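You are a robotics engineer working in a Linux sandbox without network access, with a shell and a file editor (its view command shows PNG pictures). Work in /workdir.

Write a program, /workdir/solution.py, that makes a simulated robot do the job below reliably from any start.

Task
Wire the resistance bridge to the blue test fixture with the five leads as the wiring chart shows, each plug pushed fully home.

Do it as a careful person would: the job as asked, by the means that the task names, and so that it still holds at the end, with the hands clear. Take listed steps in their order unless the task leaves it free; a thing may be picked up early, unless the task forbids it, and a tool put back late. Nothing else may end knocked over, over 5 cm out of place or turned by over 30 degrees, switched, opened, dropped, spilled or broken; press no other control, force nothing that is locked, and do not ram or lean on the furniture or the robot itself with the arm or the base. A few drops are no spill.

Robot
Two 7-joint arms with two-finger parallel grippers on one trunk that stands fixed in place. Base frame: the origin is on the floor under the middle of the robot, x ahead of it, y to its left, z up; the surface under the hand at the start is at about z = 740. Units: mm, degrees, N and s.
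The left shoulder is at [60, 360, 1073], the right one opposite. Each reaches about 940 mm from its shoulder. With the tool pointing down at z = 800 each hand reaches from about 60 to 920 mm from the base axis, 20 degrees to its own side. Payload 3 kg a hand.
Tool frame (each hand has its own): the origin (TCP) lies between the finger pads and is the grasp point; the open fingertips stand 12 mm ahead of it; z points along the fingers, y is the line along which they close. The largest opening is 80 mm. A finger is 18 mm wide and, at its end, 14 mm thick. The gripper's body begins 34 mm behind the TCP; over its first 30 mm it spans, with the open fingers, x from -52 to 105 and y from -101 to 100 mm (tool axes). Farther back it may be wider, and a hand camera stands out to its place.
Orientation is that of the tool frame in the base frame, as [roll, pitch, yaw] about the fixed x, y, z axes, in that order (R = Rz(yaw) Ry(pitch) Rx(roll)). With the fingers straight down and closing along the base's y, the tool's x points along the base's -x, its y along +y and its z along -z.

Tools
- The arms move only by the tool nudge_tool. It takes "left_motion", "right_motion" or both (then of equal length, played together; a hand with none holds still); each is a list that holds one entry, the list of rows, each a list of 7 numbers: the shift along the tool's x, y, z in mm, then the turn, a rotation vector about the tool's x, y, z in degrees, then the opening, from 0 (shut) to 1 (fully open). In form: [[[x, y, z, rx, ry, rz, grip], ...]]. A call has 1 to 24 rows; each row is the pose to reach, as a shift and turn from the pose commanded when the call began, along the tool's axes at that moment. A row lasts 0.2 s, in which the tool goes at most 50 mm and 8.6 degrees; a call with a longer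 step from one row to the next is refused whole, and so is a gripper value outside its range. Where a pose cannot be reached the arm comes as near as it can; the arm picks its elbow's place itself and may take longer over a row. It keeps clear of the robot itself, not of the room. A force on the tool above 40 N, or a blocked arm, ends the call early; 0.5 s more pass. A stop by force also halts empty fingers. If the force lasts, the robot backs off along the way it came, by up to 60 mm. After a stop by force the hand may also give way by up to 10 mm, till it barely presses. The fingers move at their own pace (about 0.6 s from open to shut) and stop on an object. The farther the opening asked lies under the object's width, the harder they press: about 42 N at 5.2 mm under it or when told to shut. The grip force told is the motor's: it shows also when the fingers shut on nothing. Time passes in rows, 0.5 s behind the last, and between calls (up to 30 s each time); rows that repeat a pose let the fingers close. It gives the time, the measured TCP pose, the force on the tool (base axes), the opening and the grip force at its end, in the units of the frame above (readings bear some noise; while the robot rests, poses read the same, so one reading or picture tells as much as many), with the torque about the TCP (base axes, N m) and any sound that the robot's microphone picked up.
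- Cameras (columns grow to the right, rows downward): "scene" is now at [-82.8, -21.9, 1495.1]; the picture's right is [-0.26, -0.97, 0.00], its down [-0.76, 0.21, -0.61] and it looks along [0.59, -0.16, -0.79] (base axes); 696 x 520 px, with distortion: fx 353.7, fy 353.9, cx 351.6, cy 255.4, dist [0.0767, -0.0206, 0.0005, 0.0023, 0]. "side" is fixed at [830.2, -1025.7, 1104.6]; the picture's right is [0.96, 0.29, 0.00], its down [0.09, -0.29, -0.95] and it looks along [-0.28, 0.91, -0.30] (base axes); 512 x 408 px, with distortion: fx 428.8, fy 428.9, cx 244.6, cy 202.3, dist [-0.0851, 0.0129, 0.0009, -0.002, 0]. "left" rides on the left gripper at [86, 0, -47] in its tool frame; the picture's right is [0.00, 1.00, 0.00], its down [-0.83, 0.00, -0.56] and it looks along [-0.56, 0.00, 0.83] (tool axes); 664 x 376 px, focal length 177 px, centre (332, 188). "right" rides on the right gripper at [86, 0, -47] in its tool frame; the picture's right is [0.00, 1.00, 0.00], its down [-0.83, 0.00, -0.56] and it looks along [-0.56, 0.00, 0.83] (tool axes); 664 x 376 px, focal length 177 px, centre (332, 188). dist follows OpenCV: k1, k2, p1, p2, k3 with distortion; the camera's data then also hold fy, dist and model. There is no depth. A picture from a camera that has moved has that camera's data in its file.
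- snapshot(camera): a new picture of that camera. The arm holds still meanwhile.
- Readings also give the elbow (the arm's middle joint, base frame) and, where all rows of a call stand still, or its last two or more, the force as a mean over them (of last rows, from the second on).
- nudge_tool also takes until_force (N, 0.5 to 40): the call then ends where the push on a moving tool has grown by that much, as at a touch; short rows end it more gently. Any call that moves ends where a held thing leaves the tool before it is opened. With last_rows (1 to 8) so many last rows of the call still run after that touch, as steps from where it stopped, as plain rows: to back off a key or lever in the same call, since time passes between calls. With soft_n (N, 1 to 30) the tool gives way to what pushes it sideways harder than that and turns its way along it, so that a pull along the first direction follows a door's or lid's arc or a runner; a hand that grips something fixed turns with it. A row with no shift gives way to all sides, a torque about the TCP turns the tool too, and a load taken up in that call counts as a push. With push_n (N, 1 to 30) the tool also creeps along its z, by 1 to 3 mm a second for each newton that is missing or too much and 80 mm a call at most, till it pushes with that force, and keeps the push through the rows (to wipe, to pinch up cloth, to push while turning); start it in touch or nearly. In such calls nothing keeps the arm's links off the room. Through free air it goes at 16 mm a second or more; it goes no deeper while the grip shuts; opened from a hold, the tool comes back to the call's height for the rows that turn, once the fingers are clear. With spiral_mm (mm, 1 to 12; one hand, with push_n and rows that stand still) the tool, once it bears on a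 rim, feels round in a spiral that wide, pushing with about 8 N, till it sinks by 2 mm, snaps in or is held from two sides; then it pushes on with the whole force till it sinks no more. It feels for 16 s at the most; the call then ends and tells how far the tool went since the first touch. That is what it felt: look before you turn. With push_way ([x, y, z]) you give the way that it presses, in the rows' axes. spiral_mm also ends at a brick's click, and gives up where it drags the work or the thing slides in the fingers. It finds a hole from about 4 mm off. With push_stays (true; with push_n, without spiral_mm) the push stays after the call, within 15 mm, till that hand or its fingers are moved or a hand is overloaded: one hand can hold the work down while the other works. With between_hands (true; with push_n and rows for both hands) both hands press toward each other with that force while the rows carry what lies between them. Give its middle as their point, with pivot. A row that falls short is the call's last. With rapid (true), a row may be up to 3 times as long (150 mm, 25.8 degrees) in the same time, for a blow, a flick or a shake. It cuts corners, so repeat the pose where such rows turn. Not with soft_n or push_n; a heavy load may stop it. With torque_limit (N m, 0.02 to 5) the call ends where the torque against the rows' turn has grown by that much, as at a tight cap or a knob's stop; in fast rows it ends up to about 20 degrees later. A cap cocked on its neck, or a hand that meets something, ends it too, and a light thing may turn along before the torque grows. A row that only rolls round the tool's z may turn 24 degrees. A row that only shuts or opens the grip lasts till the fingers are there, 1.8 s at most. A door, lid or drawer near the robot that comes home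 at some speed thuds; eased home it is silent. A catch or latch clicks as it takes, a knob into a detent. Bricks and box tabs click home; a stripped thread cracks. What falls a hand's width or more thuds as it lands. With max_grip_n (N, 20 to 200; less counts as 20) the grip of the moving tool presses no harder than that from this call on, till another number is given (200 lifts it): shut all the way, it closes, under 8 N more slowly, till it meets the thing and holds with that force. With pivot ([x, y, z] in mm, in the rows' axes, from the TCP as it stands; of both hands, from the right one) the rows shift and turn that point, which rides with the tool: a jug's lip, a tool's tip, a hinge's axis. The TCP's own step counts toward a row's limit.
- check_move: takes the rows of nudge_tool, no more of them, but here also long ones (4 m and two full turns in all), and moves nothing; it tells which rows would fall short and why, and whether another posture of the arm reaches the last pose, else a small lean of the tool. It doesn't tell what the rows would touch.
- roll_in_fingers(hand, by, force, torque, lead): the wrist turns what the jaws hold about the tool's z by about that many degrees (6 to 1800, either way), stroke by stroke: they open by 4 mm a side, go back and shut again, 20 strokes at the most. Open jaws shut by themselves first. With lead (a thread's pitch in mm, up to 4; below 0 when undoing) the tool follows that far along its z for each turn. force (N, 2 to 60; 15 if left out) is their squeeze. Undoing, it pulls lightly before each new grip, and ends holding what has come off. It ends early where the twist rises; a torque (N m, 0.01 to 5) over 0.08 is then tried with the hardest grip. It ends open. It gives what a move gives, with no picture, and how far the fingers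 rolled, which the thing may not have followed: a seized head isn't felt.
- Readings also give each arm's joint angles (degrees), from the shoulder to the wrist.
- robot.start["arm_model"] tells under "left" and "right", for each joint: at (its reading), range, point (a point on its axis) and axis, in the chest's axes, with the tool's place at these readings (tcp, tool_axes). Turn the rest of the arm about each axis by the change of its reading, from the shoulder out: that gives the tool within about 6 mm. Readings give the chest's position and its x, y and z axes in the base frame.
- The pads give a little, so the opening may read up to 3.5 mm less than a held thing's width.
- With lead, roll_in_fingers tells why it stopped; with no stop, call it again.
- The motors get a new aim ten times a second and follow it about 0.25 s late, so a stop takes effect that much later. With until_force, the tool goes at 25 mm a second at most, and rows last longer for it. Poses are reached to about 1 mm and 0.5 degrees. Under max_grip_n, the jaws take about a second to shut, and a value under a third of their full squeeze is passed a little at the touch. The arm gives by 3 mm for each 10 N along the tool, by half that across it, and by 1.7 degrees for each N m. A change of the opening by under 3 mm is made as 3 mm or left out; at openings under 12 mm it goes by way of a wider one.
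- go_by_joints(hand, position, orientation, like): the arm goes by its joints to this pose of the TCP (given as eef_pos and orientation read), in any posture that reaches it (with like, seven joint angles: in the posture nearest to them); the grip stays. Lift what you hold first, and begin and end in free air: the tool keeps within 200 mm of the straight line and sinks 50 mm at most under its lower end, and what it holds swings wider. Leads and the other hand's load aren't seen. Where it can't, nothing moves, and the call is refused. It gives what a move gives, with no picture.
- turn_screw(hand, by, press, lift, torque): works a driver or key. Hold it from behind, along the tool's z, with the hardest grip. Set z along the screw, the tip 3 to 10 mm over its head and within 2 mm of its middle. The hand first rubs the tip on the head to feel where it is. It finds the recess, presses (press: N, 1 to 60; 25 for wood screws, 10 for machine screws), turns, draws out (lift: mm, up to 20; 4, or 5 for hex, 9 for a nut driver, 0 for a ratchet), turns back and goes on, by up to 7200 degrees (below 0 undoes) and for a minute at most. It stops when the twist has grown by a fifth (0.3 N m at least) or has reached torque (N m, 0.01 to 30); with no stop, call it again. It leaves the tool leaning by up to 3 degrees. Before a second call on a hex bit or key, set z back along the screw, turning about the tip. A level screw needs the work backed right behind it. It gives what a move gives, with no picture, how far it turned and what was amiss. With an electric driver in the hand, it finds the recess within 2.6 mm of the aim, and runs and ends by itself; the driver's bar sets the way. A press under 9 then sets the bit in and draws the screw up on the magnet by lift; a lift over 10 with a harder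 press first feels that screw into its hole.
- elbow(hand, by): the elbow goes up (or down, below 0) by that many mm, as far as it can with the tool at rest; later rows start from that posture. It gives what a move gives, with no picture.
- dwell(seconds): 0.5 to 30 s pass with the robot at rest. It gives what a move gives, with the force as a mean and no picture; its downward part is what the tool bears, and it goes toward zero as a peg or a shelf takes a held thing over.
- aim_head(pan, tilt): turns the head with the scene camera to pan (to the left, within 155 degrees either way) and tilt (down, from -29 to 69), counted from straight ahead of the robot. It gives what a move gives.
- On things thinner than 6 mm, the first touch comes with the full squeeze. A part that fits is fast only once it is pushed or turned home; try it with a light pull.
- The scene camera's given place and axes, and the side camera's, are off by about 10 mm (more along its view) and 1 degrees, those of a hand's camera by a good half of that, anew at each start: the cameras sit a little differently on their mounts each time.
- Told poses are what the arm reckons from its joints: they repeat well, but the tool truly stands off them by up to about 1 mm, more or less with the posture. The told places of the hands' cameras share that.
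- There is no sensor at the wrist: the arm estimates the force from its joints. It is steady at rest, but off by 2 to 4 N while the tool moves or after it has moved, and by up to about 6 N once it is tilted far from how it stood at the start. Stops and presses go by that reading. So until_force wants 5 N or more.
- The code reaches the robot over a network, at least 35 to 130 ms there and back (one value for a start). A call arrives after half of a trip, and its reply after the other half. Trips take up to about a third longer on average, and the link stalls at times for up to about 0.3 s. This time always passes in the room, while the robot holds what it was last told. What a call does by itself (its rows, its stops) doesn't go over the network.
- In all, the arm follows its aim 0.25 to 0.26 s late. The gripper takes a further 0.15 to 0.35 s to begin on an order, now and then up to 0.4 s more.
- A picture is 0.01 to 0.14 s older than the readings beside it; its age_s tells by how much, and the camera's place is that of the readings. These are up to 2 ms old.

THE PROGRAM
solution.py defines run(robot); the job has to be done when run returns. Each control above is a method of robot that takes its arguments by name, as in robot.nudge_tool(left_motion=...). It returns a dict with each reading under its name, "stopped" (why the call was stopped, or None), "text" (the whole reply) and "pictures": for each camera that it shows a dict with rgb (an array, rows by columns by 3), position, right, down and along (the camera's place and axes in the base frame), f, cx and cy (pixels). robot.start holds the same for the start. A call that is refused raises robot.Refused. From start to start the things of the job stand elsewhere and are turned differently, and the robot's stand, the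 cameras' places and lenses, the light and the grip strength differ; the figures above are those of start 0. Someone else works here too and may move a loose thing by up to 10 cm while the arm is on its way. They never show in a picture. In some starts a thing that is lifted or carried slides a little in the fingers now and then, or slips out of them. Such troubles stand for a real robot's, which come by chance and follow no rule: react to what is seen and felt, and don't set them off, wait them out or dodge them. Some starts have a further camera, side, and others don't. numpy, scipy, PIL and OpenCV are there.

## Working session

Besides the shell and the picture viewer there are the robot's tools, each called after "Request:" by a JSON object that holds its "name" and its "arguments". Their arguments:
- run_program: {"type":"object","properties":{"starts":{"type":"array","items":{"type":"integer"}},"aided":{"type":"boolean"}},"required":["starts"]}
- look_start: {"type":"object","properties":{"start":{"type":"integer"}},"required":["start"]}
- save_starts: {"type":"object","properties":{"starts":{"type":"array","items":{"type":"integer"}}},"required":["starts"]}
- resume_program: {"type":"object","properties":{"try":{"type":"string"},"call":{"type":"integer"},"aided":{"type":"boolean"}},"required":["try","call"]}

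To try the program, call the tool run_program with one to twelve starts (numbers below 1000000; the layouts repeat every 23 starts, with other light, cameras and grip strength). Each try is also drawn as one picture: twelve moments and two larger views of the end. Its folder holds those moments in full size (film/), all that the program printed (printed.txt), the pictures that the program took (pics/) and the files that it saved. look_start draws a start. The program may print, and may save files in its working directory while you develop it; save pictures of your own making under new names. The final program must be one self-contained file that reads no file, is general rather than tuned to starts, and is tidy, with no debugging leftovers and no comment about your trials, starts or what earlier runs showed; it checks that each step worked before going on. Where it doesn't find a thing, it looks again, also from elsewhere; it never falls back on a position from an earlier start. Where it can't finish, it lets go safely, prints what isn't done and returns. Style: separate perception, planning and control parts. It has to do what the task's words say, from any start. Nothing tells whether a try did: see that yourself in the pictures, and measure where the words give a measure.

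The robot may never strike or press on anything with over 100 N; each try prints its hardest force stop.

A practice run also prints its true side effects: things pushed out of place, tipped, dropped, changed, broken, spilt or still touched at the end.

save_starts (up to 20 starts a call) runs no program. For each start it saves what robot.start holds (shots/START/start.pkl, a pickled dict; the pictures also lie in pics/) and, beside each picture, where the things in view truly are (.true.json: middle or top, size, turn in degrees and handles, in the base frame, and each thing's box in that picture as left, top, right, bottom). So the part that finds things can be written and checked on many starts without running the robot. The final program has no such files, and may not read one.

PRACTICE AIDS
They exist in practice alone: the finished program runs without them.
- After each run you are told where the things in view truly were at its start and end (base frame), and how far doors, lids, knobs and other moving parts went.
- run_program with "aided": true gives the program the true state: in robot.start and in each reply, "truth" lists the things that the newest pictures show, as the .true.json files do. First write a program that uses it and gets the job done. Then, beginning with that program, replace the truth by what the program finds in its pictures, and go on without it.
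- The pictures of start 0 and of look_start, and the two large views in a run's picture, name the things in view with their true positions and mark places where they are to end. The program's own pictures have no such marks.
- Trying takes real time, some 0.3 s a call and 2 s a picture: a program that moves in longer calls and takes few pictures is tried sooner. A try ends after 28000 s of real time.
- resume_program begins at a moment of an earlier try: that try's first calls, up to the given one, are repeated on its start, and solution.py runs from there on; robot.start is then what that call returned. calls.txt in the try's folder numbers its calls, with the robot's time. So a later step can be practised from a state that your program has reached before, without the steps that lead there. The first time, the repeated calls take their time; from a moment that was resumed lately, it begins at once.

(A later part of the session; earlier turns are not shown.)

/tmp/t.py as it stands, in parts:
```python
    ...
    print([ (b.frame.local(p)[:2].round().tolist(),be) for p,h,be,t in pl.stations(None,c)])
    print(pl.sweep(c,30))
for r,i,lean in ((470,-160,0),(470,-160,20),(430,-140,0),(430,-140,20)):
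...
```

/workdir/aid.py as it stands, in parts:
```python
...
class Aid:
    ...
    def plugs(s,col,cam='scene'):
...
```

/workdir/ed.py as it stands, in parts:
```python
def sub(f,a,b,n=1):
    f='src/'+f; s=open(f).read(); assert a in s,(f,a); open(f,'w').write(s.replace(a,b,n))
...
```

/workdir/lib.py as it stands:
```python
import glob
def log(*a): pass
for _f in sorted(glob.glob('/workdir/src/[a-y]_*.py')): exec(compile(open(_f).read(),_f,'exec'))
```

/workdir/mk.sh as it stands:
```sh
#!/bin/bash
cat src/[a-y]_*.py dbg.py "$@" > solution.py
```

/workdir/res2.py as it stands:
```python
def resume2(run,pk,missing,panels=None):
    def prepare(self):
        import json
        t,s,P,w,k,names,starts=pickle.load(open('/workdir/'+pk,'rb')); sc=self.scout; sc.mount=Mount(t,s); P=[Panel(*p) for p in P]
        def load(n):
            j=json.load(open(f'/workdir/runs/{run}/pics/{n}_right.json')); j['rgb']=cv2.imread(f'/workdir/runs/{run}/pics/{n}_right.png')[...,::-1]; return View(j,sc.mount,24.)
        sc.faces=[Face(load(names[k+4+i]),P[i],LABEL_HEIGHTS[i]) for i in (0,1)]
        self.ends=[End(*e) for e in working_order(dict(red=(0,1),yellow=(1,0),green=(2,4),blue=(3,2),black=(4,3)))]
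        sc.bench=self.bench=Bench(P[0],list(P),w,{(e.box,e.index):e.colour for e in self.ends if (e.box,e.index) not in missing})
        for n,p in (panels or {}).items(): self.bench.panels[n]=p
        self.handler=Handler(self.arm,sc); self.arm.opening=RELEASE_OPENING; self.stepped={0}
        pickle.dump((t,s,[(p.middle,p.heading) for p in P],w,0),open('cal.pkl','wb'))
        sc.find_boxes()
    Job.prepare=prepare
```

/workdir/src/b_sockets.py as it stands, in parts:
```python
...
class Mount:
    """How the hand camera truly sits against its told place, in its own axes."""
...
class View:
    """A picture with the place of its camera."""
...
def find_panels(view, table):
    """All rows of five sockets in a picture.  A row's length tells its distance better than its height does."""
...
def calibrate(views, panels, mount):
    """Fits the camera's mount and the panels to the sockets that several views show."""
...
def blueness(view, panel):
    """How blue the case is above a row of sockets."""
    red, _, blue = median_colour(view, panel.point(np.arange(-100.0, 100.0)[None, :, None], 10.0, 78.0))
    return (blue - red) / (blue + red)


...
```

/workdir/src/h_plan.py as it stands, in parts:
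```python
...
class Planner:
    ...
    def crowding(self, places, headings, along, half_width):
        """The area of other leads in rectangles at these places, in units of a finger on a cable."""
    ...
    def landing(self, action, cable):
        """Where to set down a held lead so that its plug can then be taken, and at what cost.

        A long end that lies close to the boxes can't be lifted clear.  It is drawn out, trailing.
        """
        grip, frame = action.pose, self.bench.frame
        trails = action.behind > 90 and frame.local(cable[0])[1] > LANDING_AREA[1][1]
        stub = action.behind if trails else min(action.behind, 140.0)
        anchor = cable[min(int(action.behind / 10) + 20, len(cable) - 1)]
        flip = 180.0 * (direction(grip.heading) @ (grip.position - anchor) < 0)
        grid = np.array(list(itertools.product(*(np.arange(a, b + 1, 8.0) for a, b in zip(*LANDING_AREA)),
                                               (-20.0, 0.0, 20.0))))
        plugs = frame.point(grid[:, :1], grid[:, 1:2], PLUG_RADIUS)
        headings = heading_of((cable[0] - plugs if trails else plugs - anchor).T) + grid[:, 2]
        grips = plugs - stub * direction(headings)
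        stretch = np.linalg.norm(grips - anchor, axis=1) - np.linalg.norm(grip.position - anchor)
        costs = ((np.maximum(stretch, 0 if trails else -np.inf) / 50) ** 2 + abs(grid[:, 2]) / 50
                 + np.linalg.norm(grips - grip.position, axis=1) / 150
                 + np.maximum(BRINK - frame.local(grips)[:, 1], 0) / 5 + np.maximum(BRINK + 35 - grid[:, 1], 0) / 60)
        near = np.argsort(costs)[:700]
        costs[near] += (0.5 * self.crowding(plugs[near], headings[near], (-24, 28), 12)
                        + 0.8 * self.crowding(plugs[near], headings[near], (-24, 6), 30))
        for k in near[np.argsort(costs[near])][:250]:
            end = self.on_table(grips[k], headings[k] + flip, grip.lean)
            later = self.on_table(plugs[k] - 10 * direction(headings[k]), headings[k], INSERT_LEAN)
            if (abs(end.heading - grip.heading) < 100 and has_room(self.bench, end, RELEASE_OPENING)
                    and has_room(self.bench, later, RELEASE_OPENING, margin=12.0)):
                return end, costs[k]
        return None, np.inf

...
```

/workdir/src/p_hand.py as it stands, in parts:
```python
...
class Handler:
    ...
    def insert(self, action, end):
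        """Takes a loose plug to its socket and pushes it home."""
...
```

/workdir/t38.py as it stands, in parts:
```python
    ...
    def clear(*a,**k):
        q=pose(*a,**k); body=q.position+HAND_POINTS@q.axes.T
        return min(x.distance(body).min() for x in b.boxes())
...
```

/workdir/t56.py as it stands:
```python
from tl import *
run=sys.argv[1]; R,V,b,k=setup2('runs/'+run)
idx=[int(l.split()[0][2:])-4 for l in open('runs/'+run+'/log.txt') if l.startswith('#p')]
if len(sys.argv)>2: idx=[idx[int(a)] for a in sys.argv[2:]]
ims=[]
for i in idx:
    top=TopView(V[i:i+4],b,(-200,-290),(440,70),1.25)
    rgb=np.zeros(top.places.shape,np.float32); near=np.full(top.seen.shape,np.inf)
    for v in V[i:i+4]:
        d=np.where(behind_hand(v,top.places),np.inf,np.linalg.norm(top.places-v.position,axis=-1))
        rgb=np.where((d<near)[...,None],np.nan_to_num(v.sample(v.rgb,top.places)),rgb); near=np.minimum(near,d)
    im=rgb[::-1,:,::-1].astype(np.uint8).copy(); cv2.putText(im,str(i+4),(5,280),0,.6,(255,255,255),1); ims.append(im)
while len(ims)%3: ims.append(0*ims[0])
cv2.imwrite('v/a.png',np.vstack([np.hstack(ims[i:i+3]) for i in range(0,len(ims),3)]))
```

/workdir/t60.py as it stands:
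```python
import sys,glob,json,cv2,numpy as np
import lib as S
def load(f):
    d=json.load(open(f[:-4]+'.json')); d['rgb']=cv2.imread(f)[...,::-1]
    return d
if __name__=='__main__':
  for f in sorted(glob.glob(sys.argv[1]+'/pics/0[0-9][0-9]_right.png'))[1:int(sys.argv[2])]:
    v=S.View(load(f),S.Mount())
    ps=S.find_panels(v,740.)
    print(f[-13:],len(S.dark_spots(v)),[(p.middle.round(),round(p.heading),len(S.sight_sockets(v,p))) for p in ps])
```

```bash
cd /workdir && cat > /tmp/t2.py <<'E'
import sys; sys.path.insert(0,'/workdir')
from t60 import *
np.set_printoptions(precision=1,suppress=True,linewidth=200)
V=[S.View(load(f),S.Mount()) for f in sorted(glob.glob('runs/030_start219/pics/0[0-9][0-9]_right.png'))[1:9]]
P=sorted(S.find_panels(V[1],740.),key=lambda p:S.blueness(V[1],p)); m=S.Mount()
for _ in range(3):
    m,P,miss=S.calibrate(V,P,m); print(m.turn,m.shift,[p.middle for p in P],len(miss),np.median(np.abs(miss)))
E
python /tmp/t2.py; sed -i '/^for r,i,lean/,$d' /tmp/t.py; sed -i 's/    print(pl.sweep(c,30))/    a=pl.hoist(c,9); print(a and (a.cost,a.behind,b.frame.local(a.pose.position),a.pose.heading,b.frame.local(a.detour[0].position),spare_reach(a.detour[0]),joints_allow(a.detour[0]),b.frame.local(a.end.position)))/; s/    print(len(c).*//' /tmp/t.py; python /tmp/t.py; grep -n "snapshot" runs/030_start216/calls.txt | sed -n '1,3p'; grep -n -B3 -A3 "595" runs/030_start216/calls.txt | head -30; wc -l runs/030_start216/calls.txt; tail -3 runs/030_start216/calls.txt
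```

```text
[0.3 0.1 0.5] [-0.6  0.4 12.5] [array([557.2, 101.5, 785.5]), array([753.8, -49.4, 785.5])] 73 0.0904981144829975
[0.3 0.1 0.5] [-0.6  0.5 12.5] [array([557.2, 101.6, 785.6]), array([753.8, -49.4, 785.6])] 73 0.09001123201036876
[0.3 0.1 0.5] [-0.6  0.5 12.5] [array([557.2, 101.6, 785.6]), array([753.8, -49.4, 785.6])] 73 0.09003636478169597
['the black lead to socket 5 of the bridge', 'the yellow lead to socket 1 of the fixture', 'the blue lead to socket 4 of the bridge', 'the red lead to socket 2 of the fixture', 'the green lead to socket 3 of the bridge', 'the blue lead to socket 3 of the fixture', 'the yellow lead to socket 2 of the bridge', 'the black lead to socket 4 of the fixture', 'the red lead to socket 1 of the bridge', 'the green lead to socket 5 of the fixture']
13 [(array([ 128.5, -216.5,    6.5]), -109, 0.3), (array([ 150.4, -259.5,    6.5]), -134, 0.2), (array([ 426. , -112.9,    6.5]), 149, 0.07)]
[([148.0, -256.0], 38.5), ([121.0, -203.0], 98.5)]
(np.float32(2.9074774), 38.5, array([ 148.4, -256.5,   12. ]), np.float64(58.38847100190134), array([  42. , -103.5,  245.5]), np.float64(184.97800008022205), np.True_, array([-144.4, -123.5,   12. ]))
22 [(array([ 147.8, -256.7,    6.5]), -114, 0.2), (array([ -45.9, -253.1,    6.5]), -116, 0.07), (array([ -33.2, -289.1,    6.5]), 64, 0.07)]
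[([144.0, -258.0], 38.5), ([133.0, -242.0], 58.5), ([122.0, -225.0], 78.5), ([112.0, -208.0], 98.5)]
(np.float32(2.5666666), 38.5, array([ 144. , -258.3,   12. ]), np.float64(76.38847100190125), array([  42. , -103.5,  245.5]), np.float64(184.97800008022205), np.True_, array([-144.4, -123.5,   12. ]))
30 [(array([ 149.4, -260.8,    6.5]), 119, 0.18), (array([ -45. , -253.1,    6.5]), -115, 0.07), (array([ -31.8, -289. ,    6.5]), 65, 0.07)]
[([144.0, -259.0], 38.5), ([133.0, -242.0], 58.5), ([122.0, -225.0], 78.5), ([112.0, -208.0], 98.5)]
(np.float32(2.5896711), 38.5, array([ 143.6, -258.6,   12. ]), np.float64(71.88847100190131), array([  42. , -103.5,  245.5]), np.float64(184.97800008022205), np.True_, array([-144.4, -123.5,   12. ]))
5:5 9.1 s snapshot
8:8 11.9 s snapshot
10:10 13.8 s snapshot
592-592 898.4 s nudge_tool
593-593 898.5 s snapshot
594-594 900.4 s nudge_tool
595:595 900.5 s snapshot
596-596 901.4 s nudge_tool
597-597 905.0 s nudge_tool
598-598 905.0 s snapshot
1056 runs/030_start216/calls.txt
1054 1536.0 s snapshot
1055 1536.9 s nudge_tool
1056 1538.9 s nudge_tool
```

```bash
cd /workdir && python - <<'E'
import pickle
t,s,P,w,k,names,starts=pickle.load(open('t52_216.pkl','rb'))
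sn=[l.split()[0] for l in open('runs/030_start216/calls.txt') if 'snapshot' in l]
print(len(sn),len(names),[(n,names[starts[n]],sn[starts[n]]) for n in (7,10,12,13,22)])
E
cat dbg.py dbg2.py | head -80
```

```text
281 281 [(7, '376', '334'), (10, '509', '461'), (12, '595', '544'), (13, '636', '584'), (22, '934', '874')]

# ---- development helpers ----
import pickle,time,sys
LOG=open('log.txt','w')
def log(*a):
    with np.printoptions(precision=1,suppress=True,linewidth=200): print(*a,file=LOG,flush=True)
def truth(r):
    T=r.get('truth',[]); return T['things'] if isinstance(T,dict) else T
def true_plugs(robot,col,cams=('scene',)):
    T=[]
    for c in cams:
        try: T+=[t for t in truth(robot.snapshot(camera=c)) if t not in T]
        except Exception as e: pass
    P=[t for t in T if t['name']==col+' banana plug']; L=[t for t in T if t['name']==col+' test lead']
    out=[]
    for t in P:
        c=np.array(t['centre']); hd=t.get('yaw',0)+90
        if L:
            e=min(np.array(L[0]['corners']),key=lambda e:np.linalg.norm(e-c))
            if direction(hd)@(c-e)<0: hd+=180
        out.append((c,wrap(hd),t.get('tilt')))
    out.sort(key=lambda a:a[0]@direction(-45))
    return out
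PICS=[]
def _picture(self):
    r=self.robot.snapshot(camera=self.side); p=r['pictures'][self.side]
    PICS.append(dict(truth=truth(r),opening=self.opening,t=self.reply['time_s'],by=[sys._getframe(k).f_code.co_name for k in (2,3)],pic={k:(cv2.imencode('.png',v)[1] if k=='rgb' else v) for k,v in p.items()}))
    with open('pics.pkl','ab') as f: pickle.dump(PICS[-1],f)
    return p
Arm.picture=_picture
# ---- development wrappers ----
_survey=Scout.survey
def survey(self):
    _survey(self); pickle.dump((self.mount.turn,self.mount.shift,[(p.middle,p.heading) for p in self.bench.panels],self.bench.white,len(PICS)),open('cal.pkl','wb'))
    log('mount',self.mount.turn,self.mount.shift,[(p.middle,round(float(p.heading),1)) for p in self.bench.panels])
Scout.survey=survey
_attempt=Job.attempt
def attempt(self,end,step):
    LOG.write('#p%d c%d '%(len(PICS),CALLS[0]))
    with open('state.pkl','ab') as f: pickle.dump((len(PICS),CALLS[0],[(p.middle,p.heading) for p in self.bench.panels],dict(self.bench.plugged),self.handler.aim),f)
    return _attempt(self,end,step)
Job.attempt=attempt
CALLS=[0]
_run=run
class Counted:
    def __init__(s,r): s.r=r
    def __getattr__(s,k):
        v=getattr(s.r,k)
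        if k in('start','Refused'): return v
        def f(**kw): CALLS[0]+=1; return v(**kw)
        return f
def run(robot):
    t=time.time(); _run(Counted(robot)); log('END wall %.0f'%(time.time()-t))
_play=Arm.play
def play(self,rows,**o):
    ok=_play(self,rows,**o)
    [log('      SHORT', l[-90:], self.reading('joint angles')) for l in self.reply['text'].split('\n') if 'out of reach' in l]
    st=str(self.reply['stopped'])
    if not ok and (not o.keys()&{'until_force','spiral_mm'} or np.linalg.norm(self.force)>25): log('   STOP c%d'%CALLS[0],[sys._getframe(k).f_code.co_name for k in (1,2,3,4)],self.force,st[:150])
    return ok
Arm.play=play
```

```bash
cd /workdir && echo "resume2('030_start216','t52_216.pkl',[(1,2),(1,3),(1,4),(0,1),(0,0)])" > e14.py && ./mk.sh dbg2.py res2.py e14.py && python -c "import solution"
```

```text
(no output)
```

Request:
{"name": "resume_program", "arguments": {"try": "030_start216", "call": 583}}

```text
start 216: the program ran to its end; ended at 1328 s after 285 calls; force stops 0; side effects: none; picture: runs/031_start216/film.png
truly, at the start (base frame, mm): blue test lead middle [565.0, -228.0, 742.0]; blue banana plug middle [380.0, -50.0, 746.0], turned 46.0 degrees; blue banana plug middle [750.0, -406.0, 746.0], turned 46.0 degrees; red test lead middle [570.0, -166.0, 742.0]; red banana plug middle [394.0, 21.0, 746.0], turned 43.0 degrees; red banana plug middle [746.0, -352.0, 746.0], turned 43.0 degrees; black test lead middle [712.0, -186.0, 742.0]; black banana plug middle [599.0, 42.0, 746.0], turned 28.0 degrees; black banana plug middle [846.0, -402.0, 746.0], turned 30.0 degrees; yellow test lead middle [609.0, -125.0, 743.0]; yellow banana plug middle [424.0, 52.0, 746.0], turned 47.0 degrees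; yellow banana plug middle [798.0, -298.0, 747.0], turned 51.0 degrees; green test lead middle [657.0, -86.0, 743.0]; green banana plug middle [481.0, 98.0, 747.0], turned 41.0 degrees; green banana plug middle [825.0, -278.0, 747.0], turned 34.0 degrees; resistance bridge middle [679.0, 82.0, 792.0], turned -45.0 degrees
truly, at the end (base frame, mm): blue test lead middle [605.0, -157.0, 761.0]; blue banana plug middle [650.0, -9.0, 780.0], turned -44.0 degrees; blue banana plug middle [774.0, -162.0, 780.0], turned -54.0 degrees; red test lead middle [574.0, -111.0, 764.0]; red banana plug middle [559.0, 79.0, 780.0], turned 136.0 degrees; red banana plug middle [748.0, -129.0, 780.0], turned -54.0 degrees; black test lead middle [643.0, -206.0, 758.0]; black banana plug middle [679.0, -39.0, 780.0], turned -44.0 degrees; black banana plug middle [798.0, -196.0, 780.0], turned 127.0 degrees; yellow test lead middle [583.0, -126.0, 762.0]; yellow banana plug middle [590.0, 50.0, 780.0], turned 136.0 degrees; yellow banana plug middle [724.0, -95.0, 780.0], turned -54.0 degrees; green test lead middle [637.0, -173.0, 760.0]; green banana plug middle [619.0, 20.0, 780.0], turned 136.0 degrees; green banana plug middle [823.0, -230.0, 780.0], turned -53.0 degrees; test fixture middle [844.0, -110.0, 785.0], turned -54.0 degrees
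```

```bash
cd /workdir; grep -v "push\|rock\|hangs\|follow\|measure\|enter\|spiral" runs/031_start216/log.txt | cut -c1-170; python t56.py 031_start216 | tail -2
```

```text
#p6 c12 the blue lead to socket 3 of the fixture t=905
   plug None unseen
   shift 2.6 beh 38 hd 59 lean 0 op 16 [ 148.  -255.3] (array([-141.9, -121.1]), 59)
    down [-0.3  0.4 -0.2] [1.  0.  1.5] True [-96.3 -69.6 113.8 127.   86.5  59.2 -97.1]
    took 2.6 [-0.3  0.4 -0.2]
#p12 c44 the blue lead to socket 3 of the fixture t=968
   plug (array([  60. , -208.4]), -67, '0.91') 
   insert 0.9 beh 13 hd -67 lean 26 op 25 [  48.  -203.4] None
    down [-0.1  0.8 -0.1] [ 0.9 -0.8  1.5] True [-72.8 -81.9 113.1 125.1  71.6  51.6  63.3]
    took 11.8 [-0.1  0.8  0. ]
      SHORT  row 8 (row 8: joint 1 at its end (1 is at the shoulder); short by 0.0 mm and 7.0 degrees) [-164.9  -79.9  126.4   25.1   90.7  115.2  -34.3]
#p23 c97 the yellow lead to socket 2 of the bridge t=1057
   plug (array([-149.7, -157.6]), 97, '0.82') 
   insert 0.0 beh 10 hd 97 lean 21 op 25 [-141.4 -163.9] None
    down [-0.1 -0.1 -0.2] [-0.7  0.2 -1.1] True [ -72.1  -56.3  120.5  130.5  103.8   55.8 -121.8]
    took 11.8 [-0.1 -0.1 -0.2]
#p32 c148 the black lead to socket 4 of the fixture t=1128
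   plug (array([ 390.6, -119.8]), -18, '0.88') 
   insert 0.4 beh 10 hd -9 lean 26 op 28 [ 382.1 -123.9] None
    down [ 0.6  0.1 -0.5] [-2.3 -2.2  5.5] False [-127.5  -86.3  115.2   85.1   97.6   41.4  -29.6]
    took 11.6 [ 0.7  0.  -0.6]
#p41 c191 the red lead to socket 1 of the bridge t=1195
   plug (array([-159.8, -232.7]), 164, '0.89') 
   insert 0.2 beh 10 hd 164 lean 26 op 25 [-150.8 -227.5] None
    down [-0.6  0.5 -0.4] [ 0.1 -2.8 -0.9] True [ -80.6  -48.7  124.7  128.8   72.8   67.4 -173.4]
    took 11.6 [-0.6  0.5 -0.4]
#p50 c237 the green lead to socket 5 of the fixture t=1260
   plug (array([ 347.9, -136.4]), -32, '0.90') 
   insert 0.6 beh 10 hd -42 lean 17 op 28 [ 337.7 -138.7] None
    down [ 0.7  0.7 -0.5] [-0.4 -1.4  5.2] False [-122.7  -84.2  113.8   88.6   77.9   50.2   16.6]
    took 11.6 [ 0.2  0.1 -0.5]
   lengths [30.5 30.5 30.  29.5 30. ]
inspect 1 ['yellow', 'red', 'blue', 'black', 'green']
   lengths [30.  30.5 30.5 30.  30. ]
inspect 0 ['red', 'yellow', 'green', 'blue', 'black']
END wall 793
```

View /workdir/v/a.png

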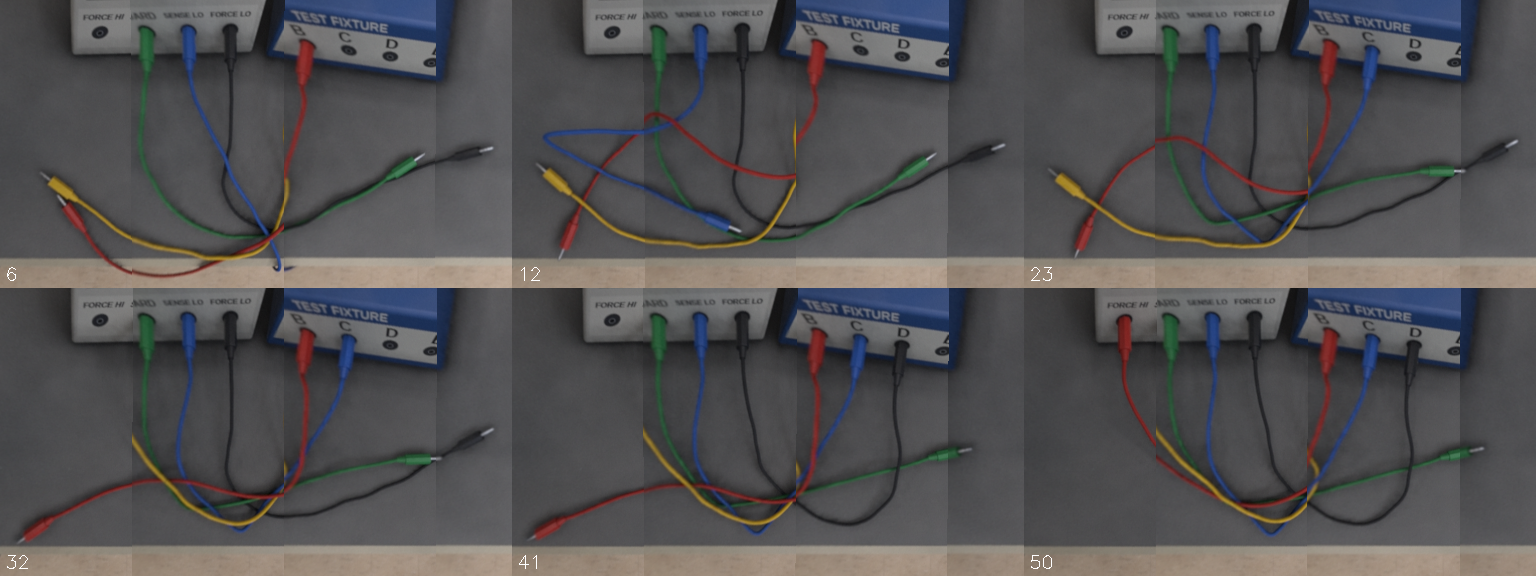

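```bash
cd /workdir && echo "resume2('030_start216','t52_216.pkl',[(1,2)])" > e14.py && ./mk.sh dbg2.py res2.py e14.py && python -c "import solution"
```

```text
(no output)
```

Request:
{"name": "resume_program", "arguments": {"try": "030_start216", "call": 873}}

```text
start 216: the program ran to its end; ended at 1901 s after 373 calls; force stops 0; side effects: none; picture: runs/032_start216/film.png
truly, at the start (base frame, mm): blue test lead middle [565.0, -228.0, 742.0]; blue banana plug middle [380.0, -50.0, 746.0], turned 46.0 degrees; blue banana plug middle [750.0, -406.0, 746.0], turned 46.0 degrees; red test lead middle [570.0, -166.0, 742.0]; red banana plug middle [394.0, 21.0, 746.0], turned 43.0 degrees; red banana plug middle [746.0, -352.0, 746.0], turned 43.0 degrees; black test lead middle [712.0, -186.0, 742.0]; black banana plug middle [599.0, 42.0, 746.0], turned 28.0 degrees; black banana plug middle [846.0, -402.0, 746.0], turned 30.0 degrees; yellow test lead middle [609.0, -125.0, 743.0]; yellow banana plug middle [424.0, 52.0, 746.0], turned 47.0 degrees; yellow banana plug middle [798.0, -298.0, 747.0], turned 51.0 degrees; green test lead middle [657.0, -86.0, 743.0]; green banana plug middle [481.0, 98.0, 747.0], turned 41.0 degrees; green banana plug middle [825.0, -278.0, 747.0], turned 34.0 degrees; resistance bridge middle [679.0, 82.0, 792.0], turned -45.0 degrees
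truly, at the end (base frame, mm): blue test lead middle [607.0, -162.0, 762.0]; blue banana plug middle [650.0, -9.0, 780.0], turned -44.0 degrees; blue banana plug middle [774.0, -162.0, 780.0], turned -53.0 degrees; red test lead middle [579.0, -111.0, 767.0]; red banana plug middle [560.0, 79.0, 780.0], turned 136.0 degrees; red banana plug middle [749.0, -129.0, 780.0], turned -53.0 degrees; black test lead middle [637.0, -197.0, 757.0]; black banana plug middle [679.0, -39.0, 780.0], turned -44.0 degrees; black banana plug middle [800.0, -196.0, 780.0], turned 127.0 degrees; yellow test lead middle [565.0, -113.0, 760.0]; yellow banana plug middle [589.0, 49.0, 780.0], turned 136.0 degrees; yellow banana plug middle [724.0, -95.0, 780.0], turned -54.0 degrees; green test lead middle [637.0, -175.0, 761.0]; green banana plug middle [619.0, 20.0, 780.0], turned 136.0 degrees; green banana plug middle [823.0, -230.0, 780.0], turned -53.0 degrees; test fixture middle [844.0, -110.0, 785.0], turned -54.0 degrees
Setback with the blue lead to socket 3 of the fixture: a finger stands on another lead
Setback with the blue lead to socket 3 of the fixture: the lead is caught, or has slipped
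Setback with the blue lead to socket 3 of the fixture: a finger stands on another lead
Setback with the blue lead to socket 3 of the fixture: a finger stands on another lead
Setback with the blue lead to socket 3 of the fixture: a finger stands on another lead
```

```bash
cd /workdir; grep -v "push\|rock\|hangs\|follow\|measure\|enter\|spiral\|down \[" runs/032_start216/log.txt | cut -c1-170; python t56.py 032_start216 | tail -2
```

```text
#p6 c14 the blue lead to socket 3 of the fixture t=1333
   plug None unseen
   shift 2.6 beh 38 hd 72 lean 0 op 16 [ 143.7 -256.5] (array([-141.6, -121.1]), 72)
    took 2.6 [ 0.1 -0.6 -0.1]
#p14 c52 the blue lead to socket 3 of the fixture t=1409
   plug (array([  37.8, -199.3]), -68, '0.89') 
   insert 1.6 beh 10 hd -68 lean 23 op 25 [  28.3 -195. ] None
   MISHAP a finger stands on another lead
#p22 c77 the blue lead to socket 3 of the fixture t=1452
   plug (array([  37.6, -199.2]), -68, '0.89') 
   shift 4.0 beh 10 hd -68 lean 0 op 22 [  28.4 -195.2] (array([  26.6, -179.5]), -78)
    took 11.3 [0.5 0.4 3.8]
   MISHAP the lead is caught, or has slipped
#p31 c106 the blue lead to socket 3 of the fixture t=1501
   plug (array([  64.7, -208.1]), -65, '0.90') 
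   insert 2.5 beh 7 hd -65 lean 28 op 25 [  58.1 -205.6] None
   MISHAP a finger stands on another lead
#p39 c133 the blue lead to socket 3 of the fixture t=1546
   plug (array([  64.9, -207.9]), -65, '0.90') 
   shift 3.6 beh -5 hd 114 lean 0 op 22 [  69.6 -209.7] (array([  71.7, -202.8]), 113)
    took 11.6 [-0.3  0.1  3.5]
#p46 c164 the blue lead to socket 3 of the fixture t=1592
   plug (array([  69.7, -202.6]), -64, '0.91') 
   insert 5.8 beh 13 hd -63 lean 26 op 25 [  57.4 -198.3] None
   MISHAP a finger stands on another lead
#p54 c190 the blue lead to socket 3 of the fixture t=1635
   plug (array([  70.2, -202.2]), -64, '0.91') 
   shift 7.2 beh 58 hd 115 lean 0 op 16 [  14.1 -185.8] (array([  -6.1, -180.1]), 122)
    took 2.3 [ 0.2 -0.8  3.6]
#p61 c220 the blue lead to socket 3 of the fixture t=1682
   plug (array([  57. , -191.4]), -49, '0.91') 
   insert 3.4 beh 10 hd -49 lean 26 op 25 [  47.  -190.7] None
   MISHAP a finger stands on another lead
#p69 c245 the blue lead to socket 3 of the fixture t=1725
   plug (array([  56.2, -191.2]), -48, '0.91') 
   shift 6.1 beh 10 hd 131 lean 0 op 22 [  46.2 -190.6] (array([  -4.9, -218.9]), 97)
    took 11.6 [ 0.3 -0.4  3.8]
#p76 c276 the blue lead to socket 3 of the fixture t=1773
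   plug (array([  11.2, -230.5]), -69, '0.90') 
   insert 0.0 beh 10 hd -70 lean 26 op 25 [   2.6 -226.5] None
    took 11.8 [ 0.2 -0.3 -0.4]
      SHORT  row 7 (row 7: joint 1 at its end (1 is at the shoulder); short by 0.0 mm and 4.0 degrees) [-164.7  -77.6  133.4   25.7   80.4  111.8  -34.6]
   lengths [29.5 31.  30.  28.5 34. ]
inspect 1 ['yellow', 'red', 'blue', 'black', 'green']
   lengths [29.5 30.5 31.5 29.5 30.5]
inspect 0 ['red', 'yellow', 'green', 'blue', 'black']
#p87 c333 the green lead to socket 5 of the fixture t=1861
   reseat
   lengths [29.5 30.5 30.  28.5 30. ]
inspect 1 ['yellow', 'red', 'blue', 'black', 'green']
   lengths [30.  30.5 30.5 30.5 30.5]
inspect 0 ['red', 'yellow', 'green', 'blue', 'black']
END wall 715
```

View /workdir/v/a.png

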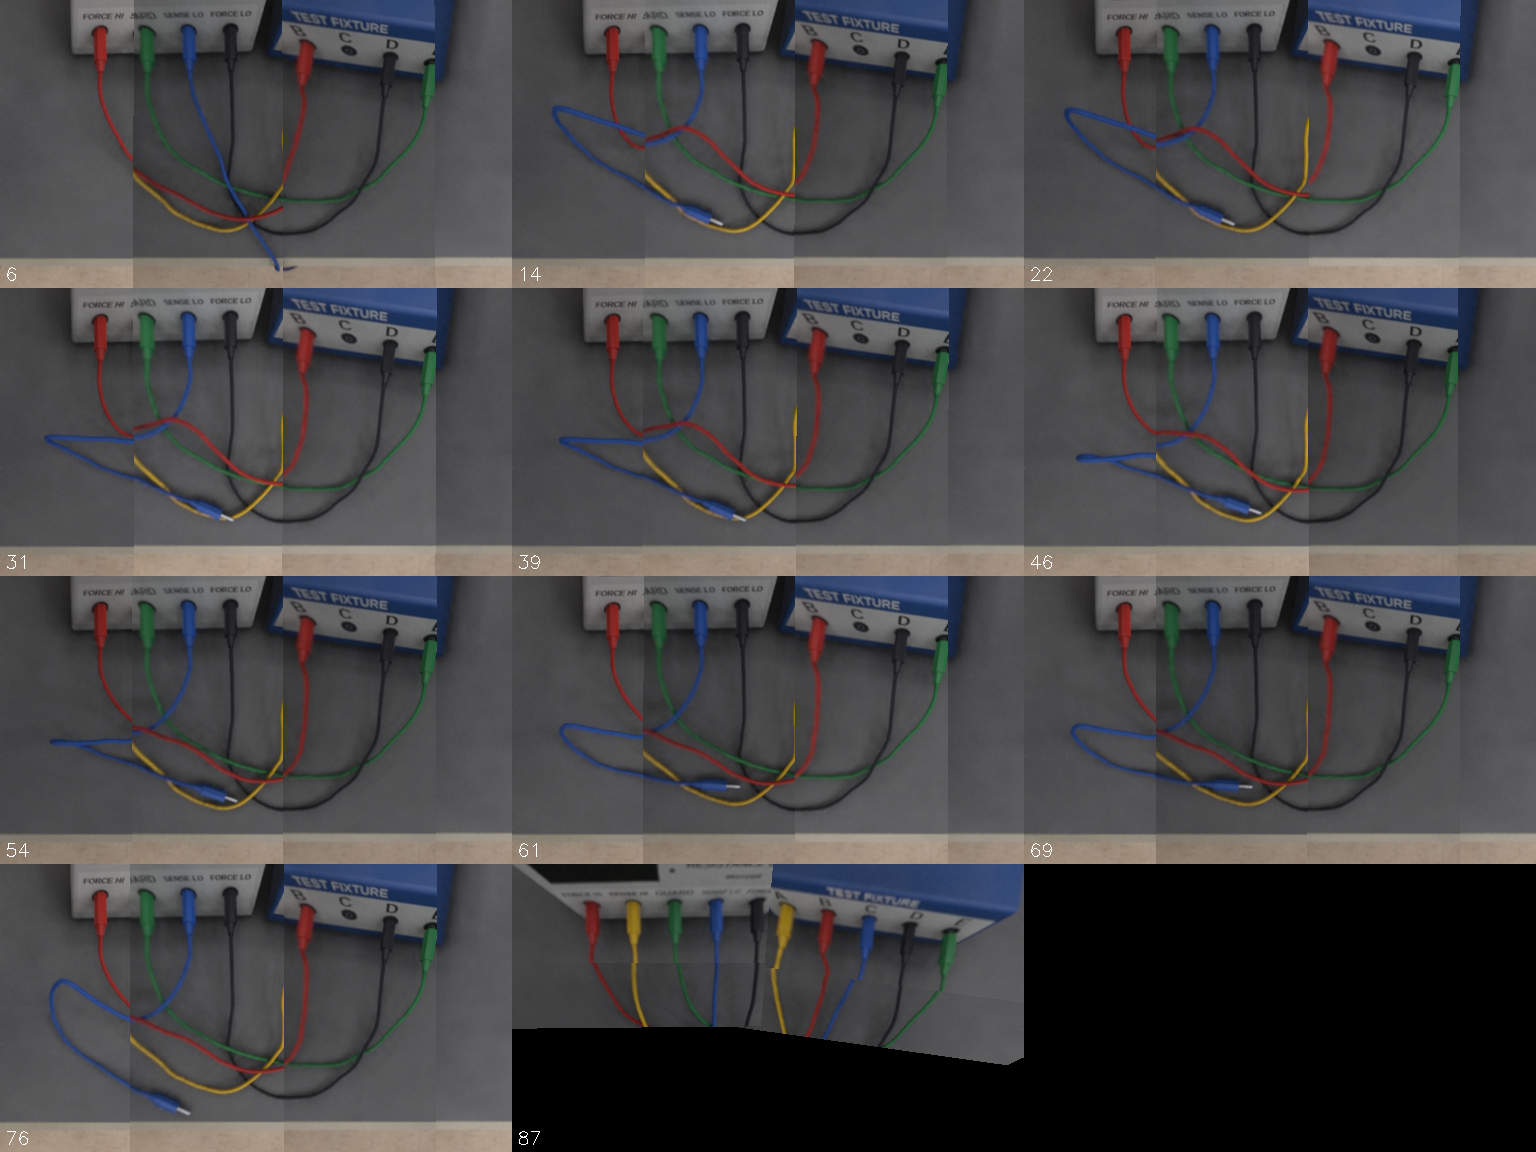

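```bash
cd /workdir && grep -A22 "reseat" runs/032_start216/log.txt | cut -c1-150; grep -B12 -A22 "SHORT" runs/032_start216/log.txt | cut -c1-150 | head -40
```

```text
   reseat
    down [-0.2  0.2 -1.1] [-0.7 -2.5  0.2] False [-129.4  -74.2  121.8   86.1  108.8   51.1  -85.4]
      push [11.1 -0.4  0.2] [3.9 2.5 0.4] 11.8 -0.2 0.2 
      push [11.1 -0.3  0.2] [6.6 4.3 0.8] 11.8 -0.1 0.2 
      push [11.2 -0.3  0.1] [10.3  5.4  1.4] 11.8 -0.1 0.1 
      push [11.6 -0.3  0.1] [12.8  5.7  1.4] 11.8 -0.1 0.0 
      push [11.9 -0.3 -0. ] [16.2  7.2  2.3] 11.8 -0.0 -0.1 
      push [11.9 -0.2 -0.2] [17.5  6.6  2.6] 11.8 -0.1 -0.1 
      rock 2.5 [-0.4 12.   0.8] 36.1 
      rock -2.5 [-0.3 15.2 -0.7] 31.7 SNAP
    hangs 44
    follow 1 0.81 [-0.7  0.9] -0.3
   lengths [29.5 30.5 30.  28.5 30. ]
inspect 1 ['yellow', 'red', 'blue', 'black', 'green']
    follow 0 0.83 [-0.2 -0. ] 0.0
   lengths [30.  30.5 30.5 30.5 30.5]
inspect 0 ['red', 'yellow', 'green', 'blue', 'black']
    hangs 0
END wall 715
      push [ 9.1 -1.5 -0.2] [5.  4.2 2.1] 11.8 0.3 -0.4 
      push [10.2 -1.4 -0.2] [5.3 5.6 2.1] 11.8 0.3 -0.5 
      push [11.1 -1.7 -0.1] [5.1 4.9 2.6] 11.8 0.3 -0.5 
      push [11.6 -1.7 -0. ] [5.3 4.  2.2] 11.8 0.2 -0.5 
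      push [12.2 -1.5 -0.1] [7.3 5.3 2.7] 11.8 0.3 -0.5 
      push [12.5 -1.4 -0.2] [9.7 6.  3. ] 11.8 0.3 -0.6 
      push [13.1 -1.6  0. ] [11.6  6.5  3.2] 11.8 0.3 -0.6 
      push [14.2 -1.4 -0.3] [14.3  7.6  3. ] 11.8 0.3 -0.7 
      push [15.7 -1.3 -0.4] [12.4  6.   4.5] 11.8 0.3 -0.7 
      push [16.5 -1.4 -0.2] [12.5  6.6  5.5] 11.8 0.3 -0.7 
      push [17.4 -1.3 -0.2] [13.6  7.5  3.2] 11.8 0.3 -0.8 SNAP
    hangs 776
      SHORT  row 7 (row 7: joint 1 at its end (1 is at the shoulder); short by 0.0 mm and 4.0 degrees) [-164.7  -77.6  133.4   25.7   80.4  111.8  -34
    hangs 0
    follow 1 0.81 [-0.6  0.9] -0.3
   lengths [29.5 31.  30.  28.5 34. ]
inspect 1 ['yellow', 'red', 'blue', 'black', 'green']
    follow 0 0.82 [-0.2  0. ] 0.0
   lengths [29.5 30.5 31.5 29.5 30.5]
inspect 0 ['red', 'yellow', 'green', 'blue', 'black']
#p87 c333 the green lead to socket 5 of the fixture t=1861
    follow 1 0.77 [-0.2  0.9] -0.3
   reseat
    down [-0.2  0.2 -1.1] [-0.7 -2.5  0.2] False [-129.4  -74.2  121.8   86.1  108.8   51.1  -85.4]
      push [11.1 -0.4  0.2] [3.9 2.5 0.4] 11.8 -0.2 0.2 
      push [11.1 -0.3  0.2] [6.6 4.3 0.8] 11.8 -0.1 0.2 
      push [11.2 -0.3  0.1] [10.3  5.4  1.4] 11.8 -0.1 0.1 
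      push [11.6 -0.3  0.1] [12.8  5.7  1.4] 11.8 -0.1 0.0 
      push [11.9 -0.3 -0. ] [16.2  7.2  2.3] 11.8 -0.0 -0.1 
      push [11.9 -0.2 -0.2] [17.5  6.6  2.6] 11.8 -0.1 -0.1 
      rock 2.5 [-0.4 12.   0.8] 36.1 
      rock -2.5 [-0.3 15.2 -0.7] 31.7 SNAP
    hangs 44
    follow 1 0.81 [-0.7  0.9] -0.3
   lengths [29.5 30.5 30.  28.5 30. ]
```

```bash
cd /workdir && cat > /tmp/p1.py <<'E'
from ed import *
sub('h_plan.py','''        costs[near] += (0.5 * self.crowding(plugs[near], headings[near], (-24, 28), 12)
                        + 0.8 * self.crowding(plugs[near], headings[near], (-24, 6), 30))
''','''        crowding = (0.5 * self.crowding(plugs[near], headings[near], (-24, 28), 12)
                    + 0.8 * self.crowding(plugs[near], headings[near], (-24, 6), 30))
        costs[near] += np.clip(len(self.tried) / 2, 1, 3) * crowding
''')
sub('h_plan.py','''        A long end that lies close to the boxes can't be lifted clear.  It is drawn out, trailing.
''','''        A long end that lies close to the boxes can't be lifted clear.  It is drawn out, trailing.
        The more tries have failed, the more a clear place is worth.
''')
E
PYTHONPATH=. python /tmp/p1.py && python final.py && python -c "import solution" && diff final_030.py solution.py
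```

```text
1898 lines
294c294
<     """All rows of five sockets in a picture."""
---
>     """All rows of five sockets in a picture.  A row's length tells its distance better than its height does."""
300c300
<     for first, last in tree.query_pairs(4.5 * SOCKET_PITCH):
---
>     for first, last in tree.query_pairs(5.4 * SOCKET_PITCH):
302c302
<         if np.linalg.norm(span) < 3.6 * SOCKET_PITCH:
---
>         if np.linalg.norm(span) < 3.2 * SOCKET_PITCH:
307c307,308
<         panel = Panel(places[members].mean(axis=0), heading_of(span) + 90.0)
---
>         ray = (places[members].mean(axis=0) - view.position) * 4 * SOCKET_PITCH / np.linalg.norm(span)
>         panel = Panel(view.position + ray, heading_of(span) + 90.0)
915d915
< SWEEP_LENGTH = 430.0
959a960
>     detour: tuple = ()
971d971
<         self.side = -1 if end.box == BRIDGE else 1
1047a1048
>         The more tries have failed, the more a clear place is worth.
1062c1063
<                  + np.maximum(BRINK - frame.local(grips)[:, 1], 0) / 5)
---
>                  + np.maximum(BRINK - frame.local(grips)[:, 1], 0) / 5 + np.maximum(BRINK + 35 - grid[:, 1], 0) / 60)
1064,1065c1065,1067
<         costs[near] += (0.5 * self.crowding(plugs[near], headings[near], (-24, 28), 12)
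<                         + 0.8 * self.crowding(plugs[near], headings[near], (-24, 6), 30))
---
>         crowding = (0.5 * self.crowding(plugs[near], headings[near], (-24, 28), 12)
>                     + 0.8 * self.crowding(plugs[near], headings[near], (-24, 6), 30))
>         costs[near] += np.clip(len(self.tried) / 2, 1, 3) * crowding
1074,1086c1076,1092
<     def sweep(self, cable, limit):
<         """A long stroke that draws a hanging end up onto the table, by straightening the lead along the boxes."""
<         frame, actions = self.bench.frame, []
<         anchor = frame.local(cable[-1])
<         goal = frame.point(np.clip(anchor[0] + self.side * SWEEP_LENGTH, -170.0, 470.0), -160.0, 0.0)
<         for place, _, behind, _ in self.stations(None, cable):
<             way = unit((goal - place) * [1, 1, 0])
<             for turn in (90.0, -90.0):
<                 pose = self.on_table(place - 32.0 * way, heading_of(way) + turn, 0.0)
<                 cost = (2.0 + behind / 40 + self.awkwardness(RAKE, pose)
<                         + 2.0 * self.crowding(pose.position, heading_of(way), (-22, 22), 10)[0])
<                 actions.append(Action(RAKE, pose, 14.0, cost, behind, self.on_table(goal, pose.heading, 0.0)))
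<         return self.clear_stroke(actions, limit)
---
>     def hoist(self, cable, limit):
>         """Brings up a hanging end: pinched at the edge, it is swung high over the seated plug, and down beyond."""
>         frame = self.bench.frame
>         right, inward, _ = frame.local(cable[-1])
>         actions = [self.grasp(SHIFT, place, heading + 180, skew, 0.0, 4.0, 6.0, behind / 15, behind)
>                    for place, heading, behind, _ in self.stations(None, cable) for skew in range(-45, 46, 15)]
>         for action in self.cheapest(actions, limit):
>             tether = max(10.0 * len(cable) - action.behind, 150.0)
>             height = SOCKET_HEIGHT + np.sqrt(tether ** 2 - 50.0 ** 2)
>             action.detour = (replace(action.pose, position=frame.point(right, inward - 50, height)),)
>             rights = right + np.array([-1, 1]) * np.sqrt(tether ** 2 - 100.0 ** 2)
>             places = frame.point(np.clip(rights, *np.array(LANDING_AREA)[:, 0])[:, None], inward - 70, 0.0)
>             for place in sorted(places, key=lambda place: -np.linalg.norm(place - action.pose.position)):
>                 action.end = self.on_table(place, action.pose.heading, 0.0)
>                 if has_room(self.bench, action.end, RELEASE_OPENING):
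>                     return action
>         return None
1106,1108d1111
<         return self.clear_stroke(actions, limit)
< 
<     def clear_stroke(self, actions, limit):
1116c1119
<             return self.sweep(cable, limit) if self.colour in self.bench.plugged.values() else None
---
>             return self.hoist(cable, limit) if self.colour in self.bench.plugged.values() else None
1536c1539,1540
<         if not (self.lift() and self.arm.go(self.raised(action.end), step=5.0, until_force=PULL_FORCE)):
---
>         if not (self.lift()
>                 and self.arm.go(*action.detour, self.raised(action.end), step=5.0, until_force=PULL_FORCE)):
1812a1817,1822
>     def teeters(self, end):
>         """Whether an end's plug lies so near the table's edge that a cable might drag it over."""
>         margin = 27.0 if self.is_done(self.partner(end)) else 13.0
>         return (self.bench.frame.local(end.plug.middle)[1] < TABLE_EDGE + margin
>                 and end.plug.score > PLAIN_PLUG[end.colour] + 0.05)
> 
1817c1827
<         that gives trouble lets the others go first, and a plug about to be boxed in is first moved.
---
>         that gives trouble lets the others go first.  A plug that may fall or be boxed in is first moved.
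1833c1843
<                     and would_box_in(self.bench, end.box, end.index, other.plug.middle)):
---
>                     and (self.teeters(other) or would_box_in(self.bench, end.box, end.index, other.plug.middle))):
```

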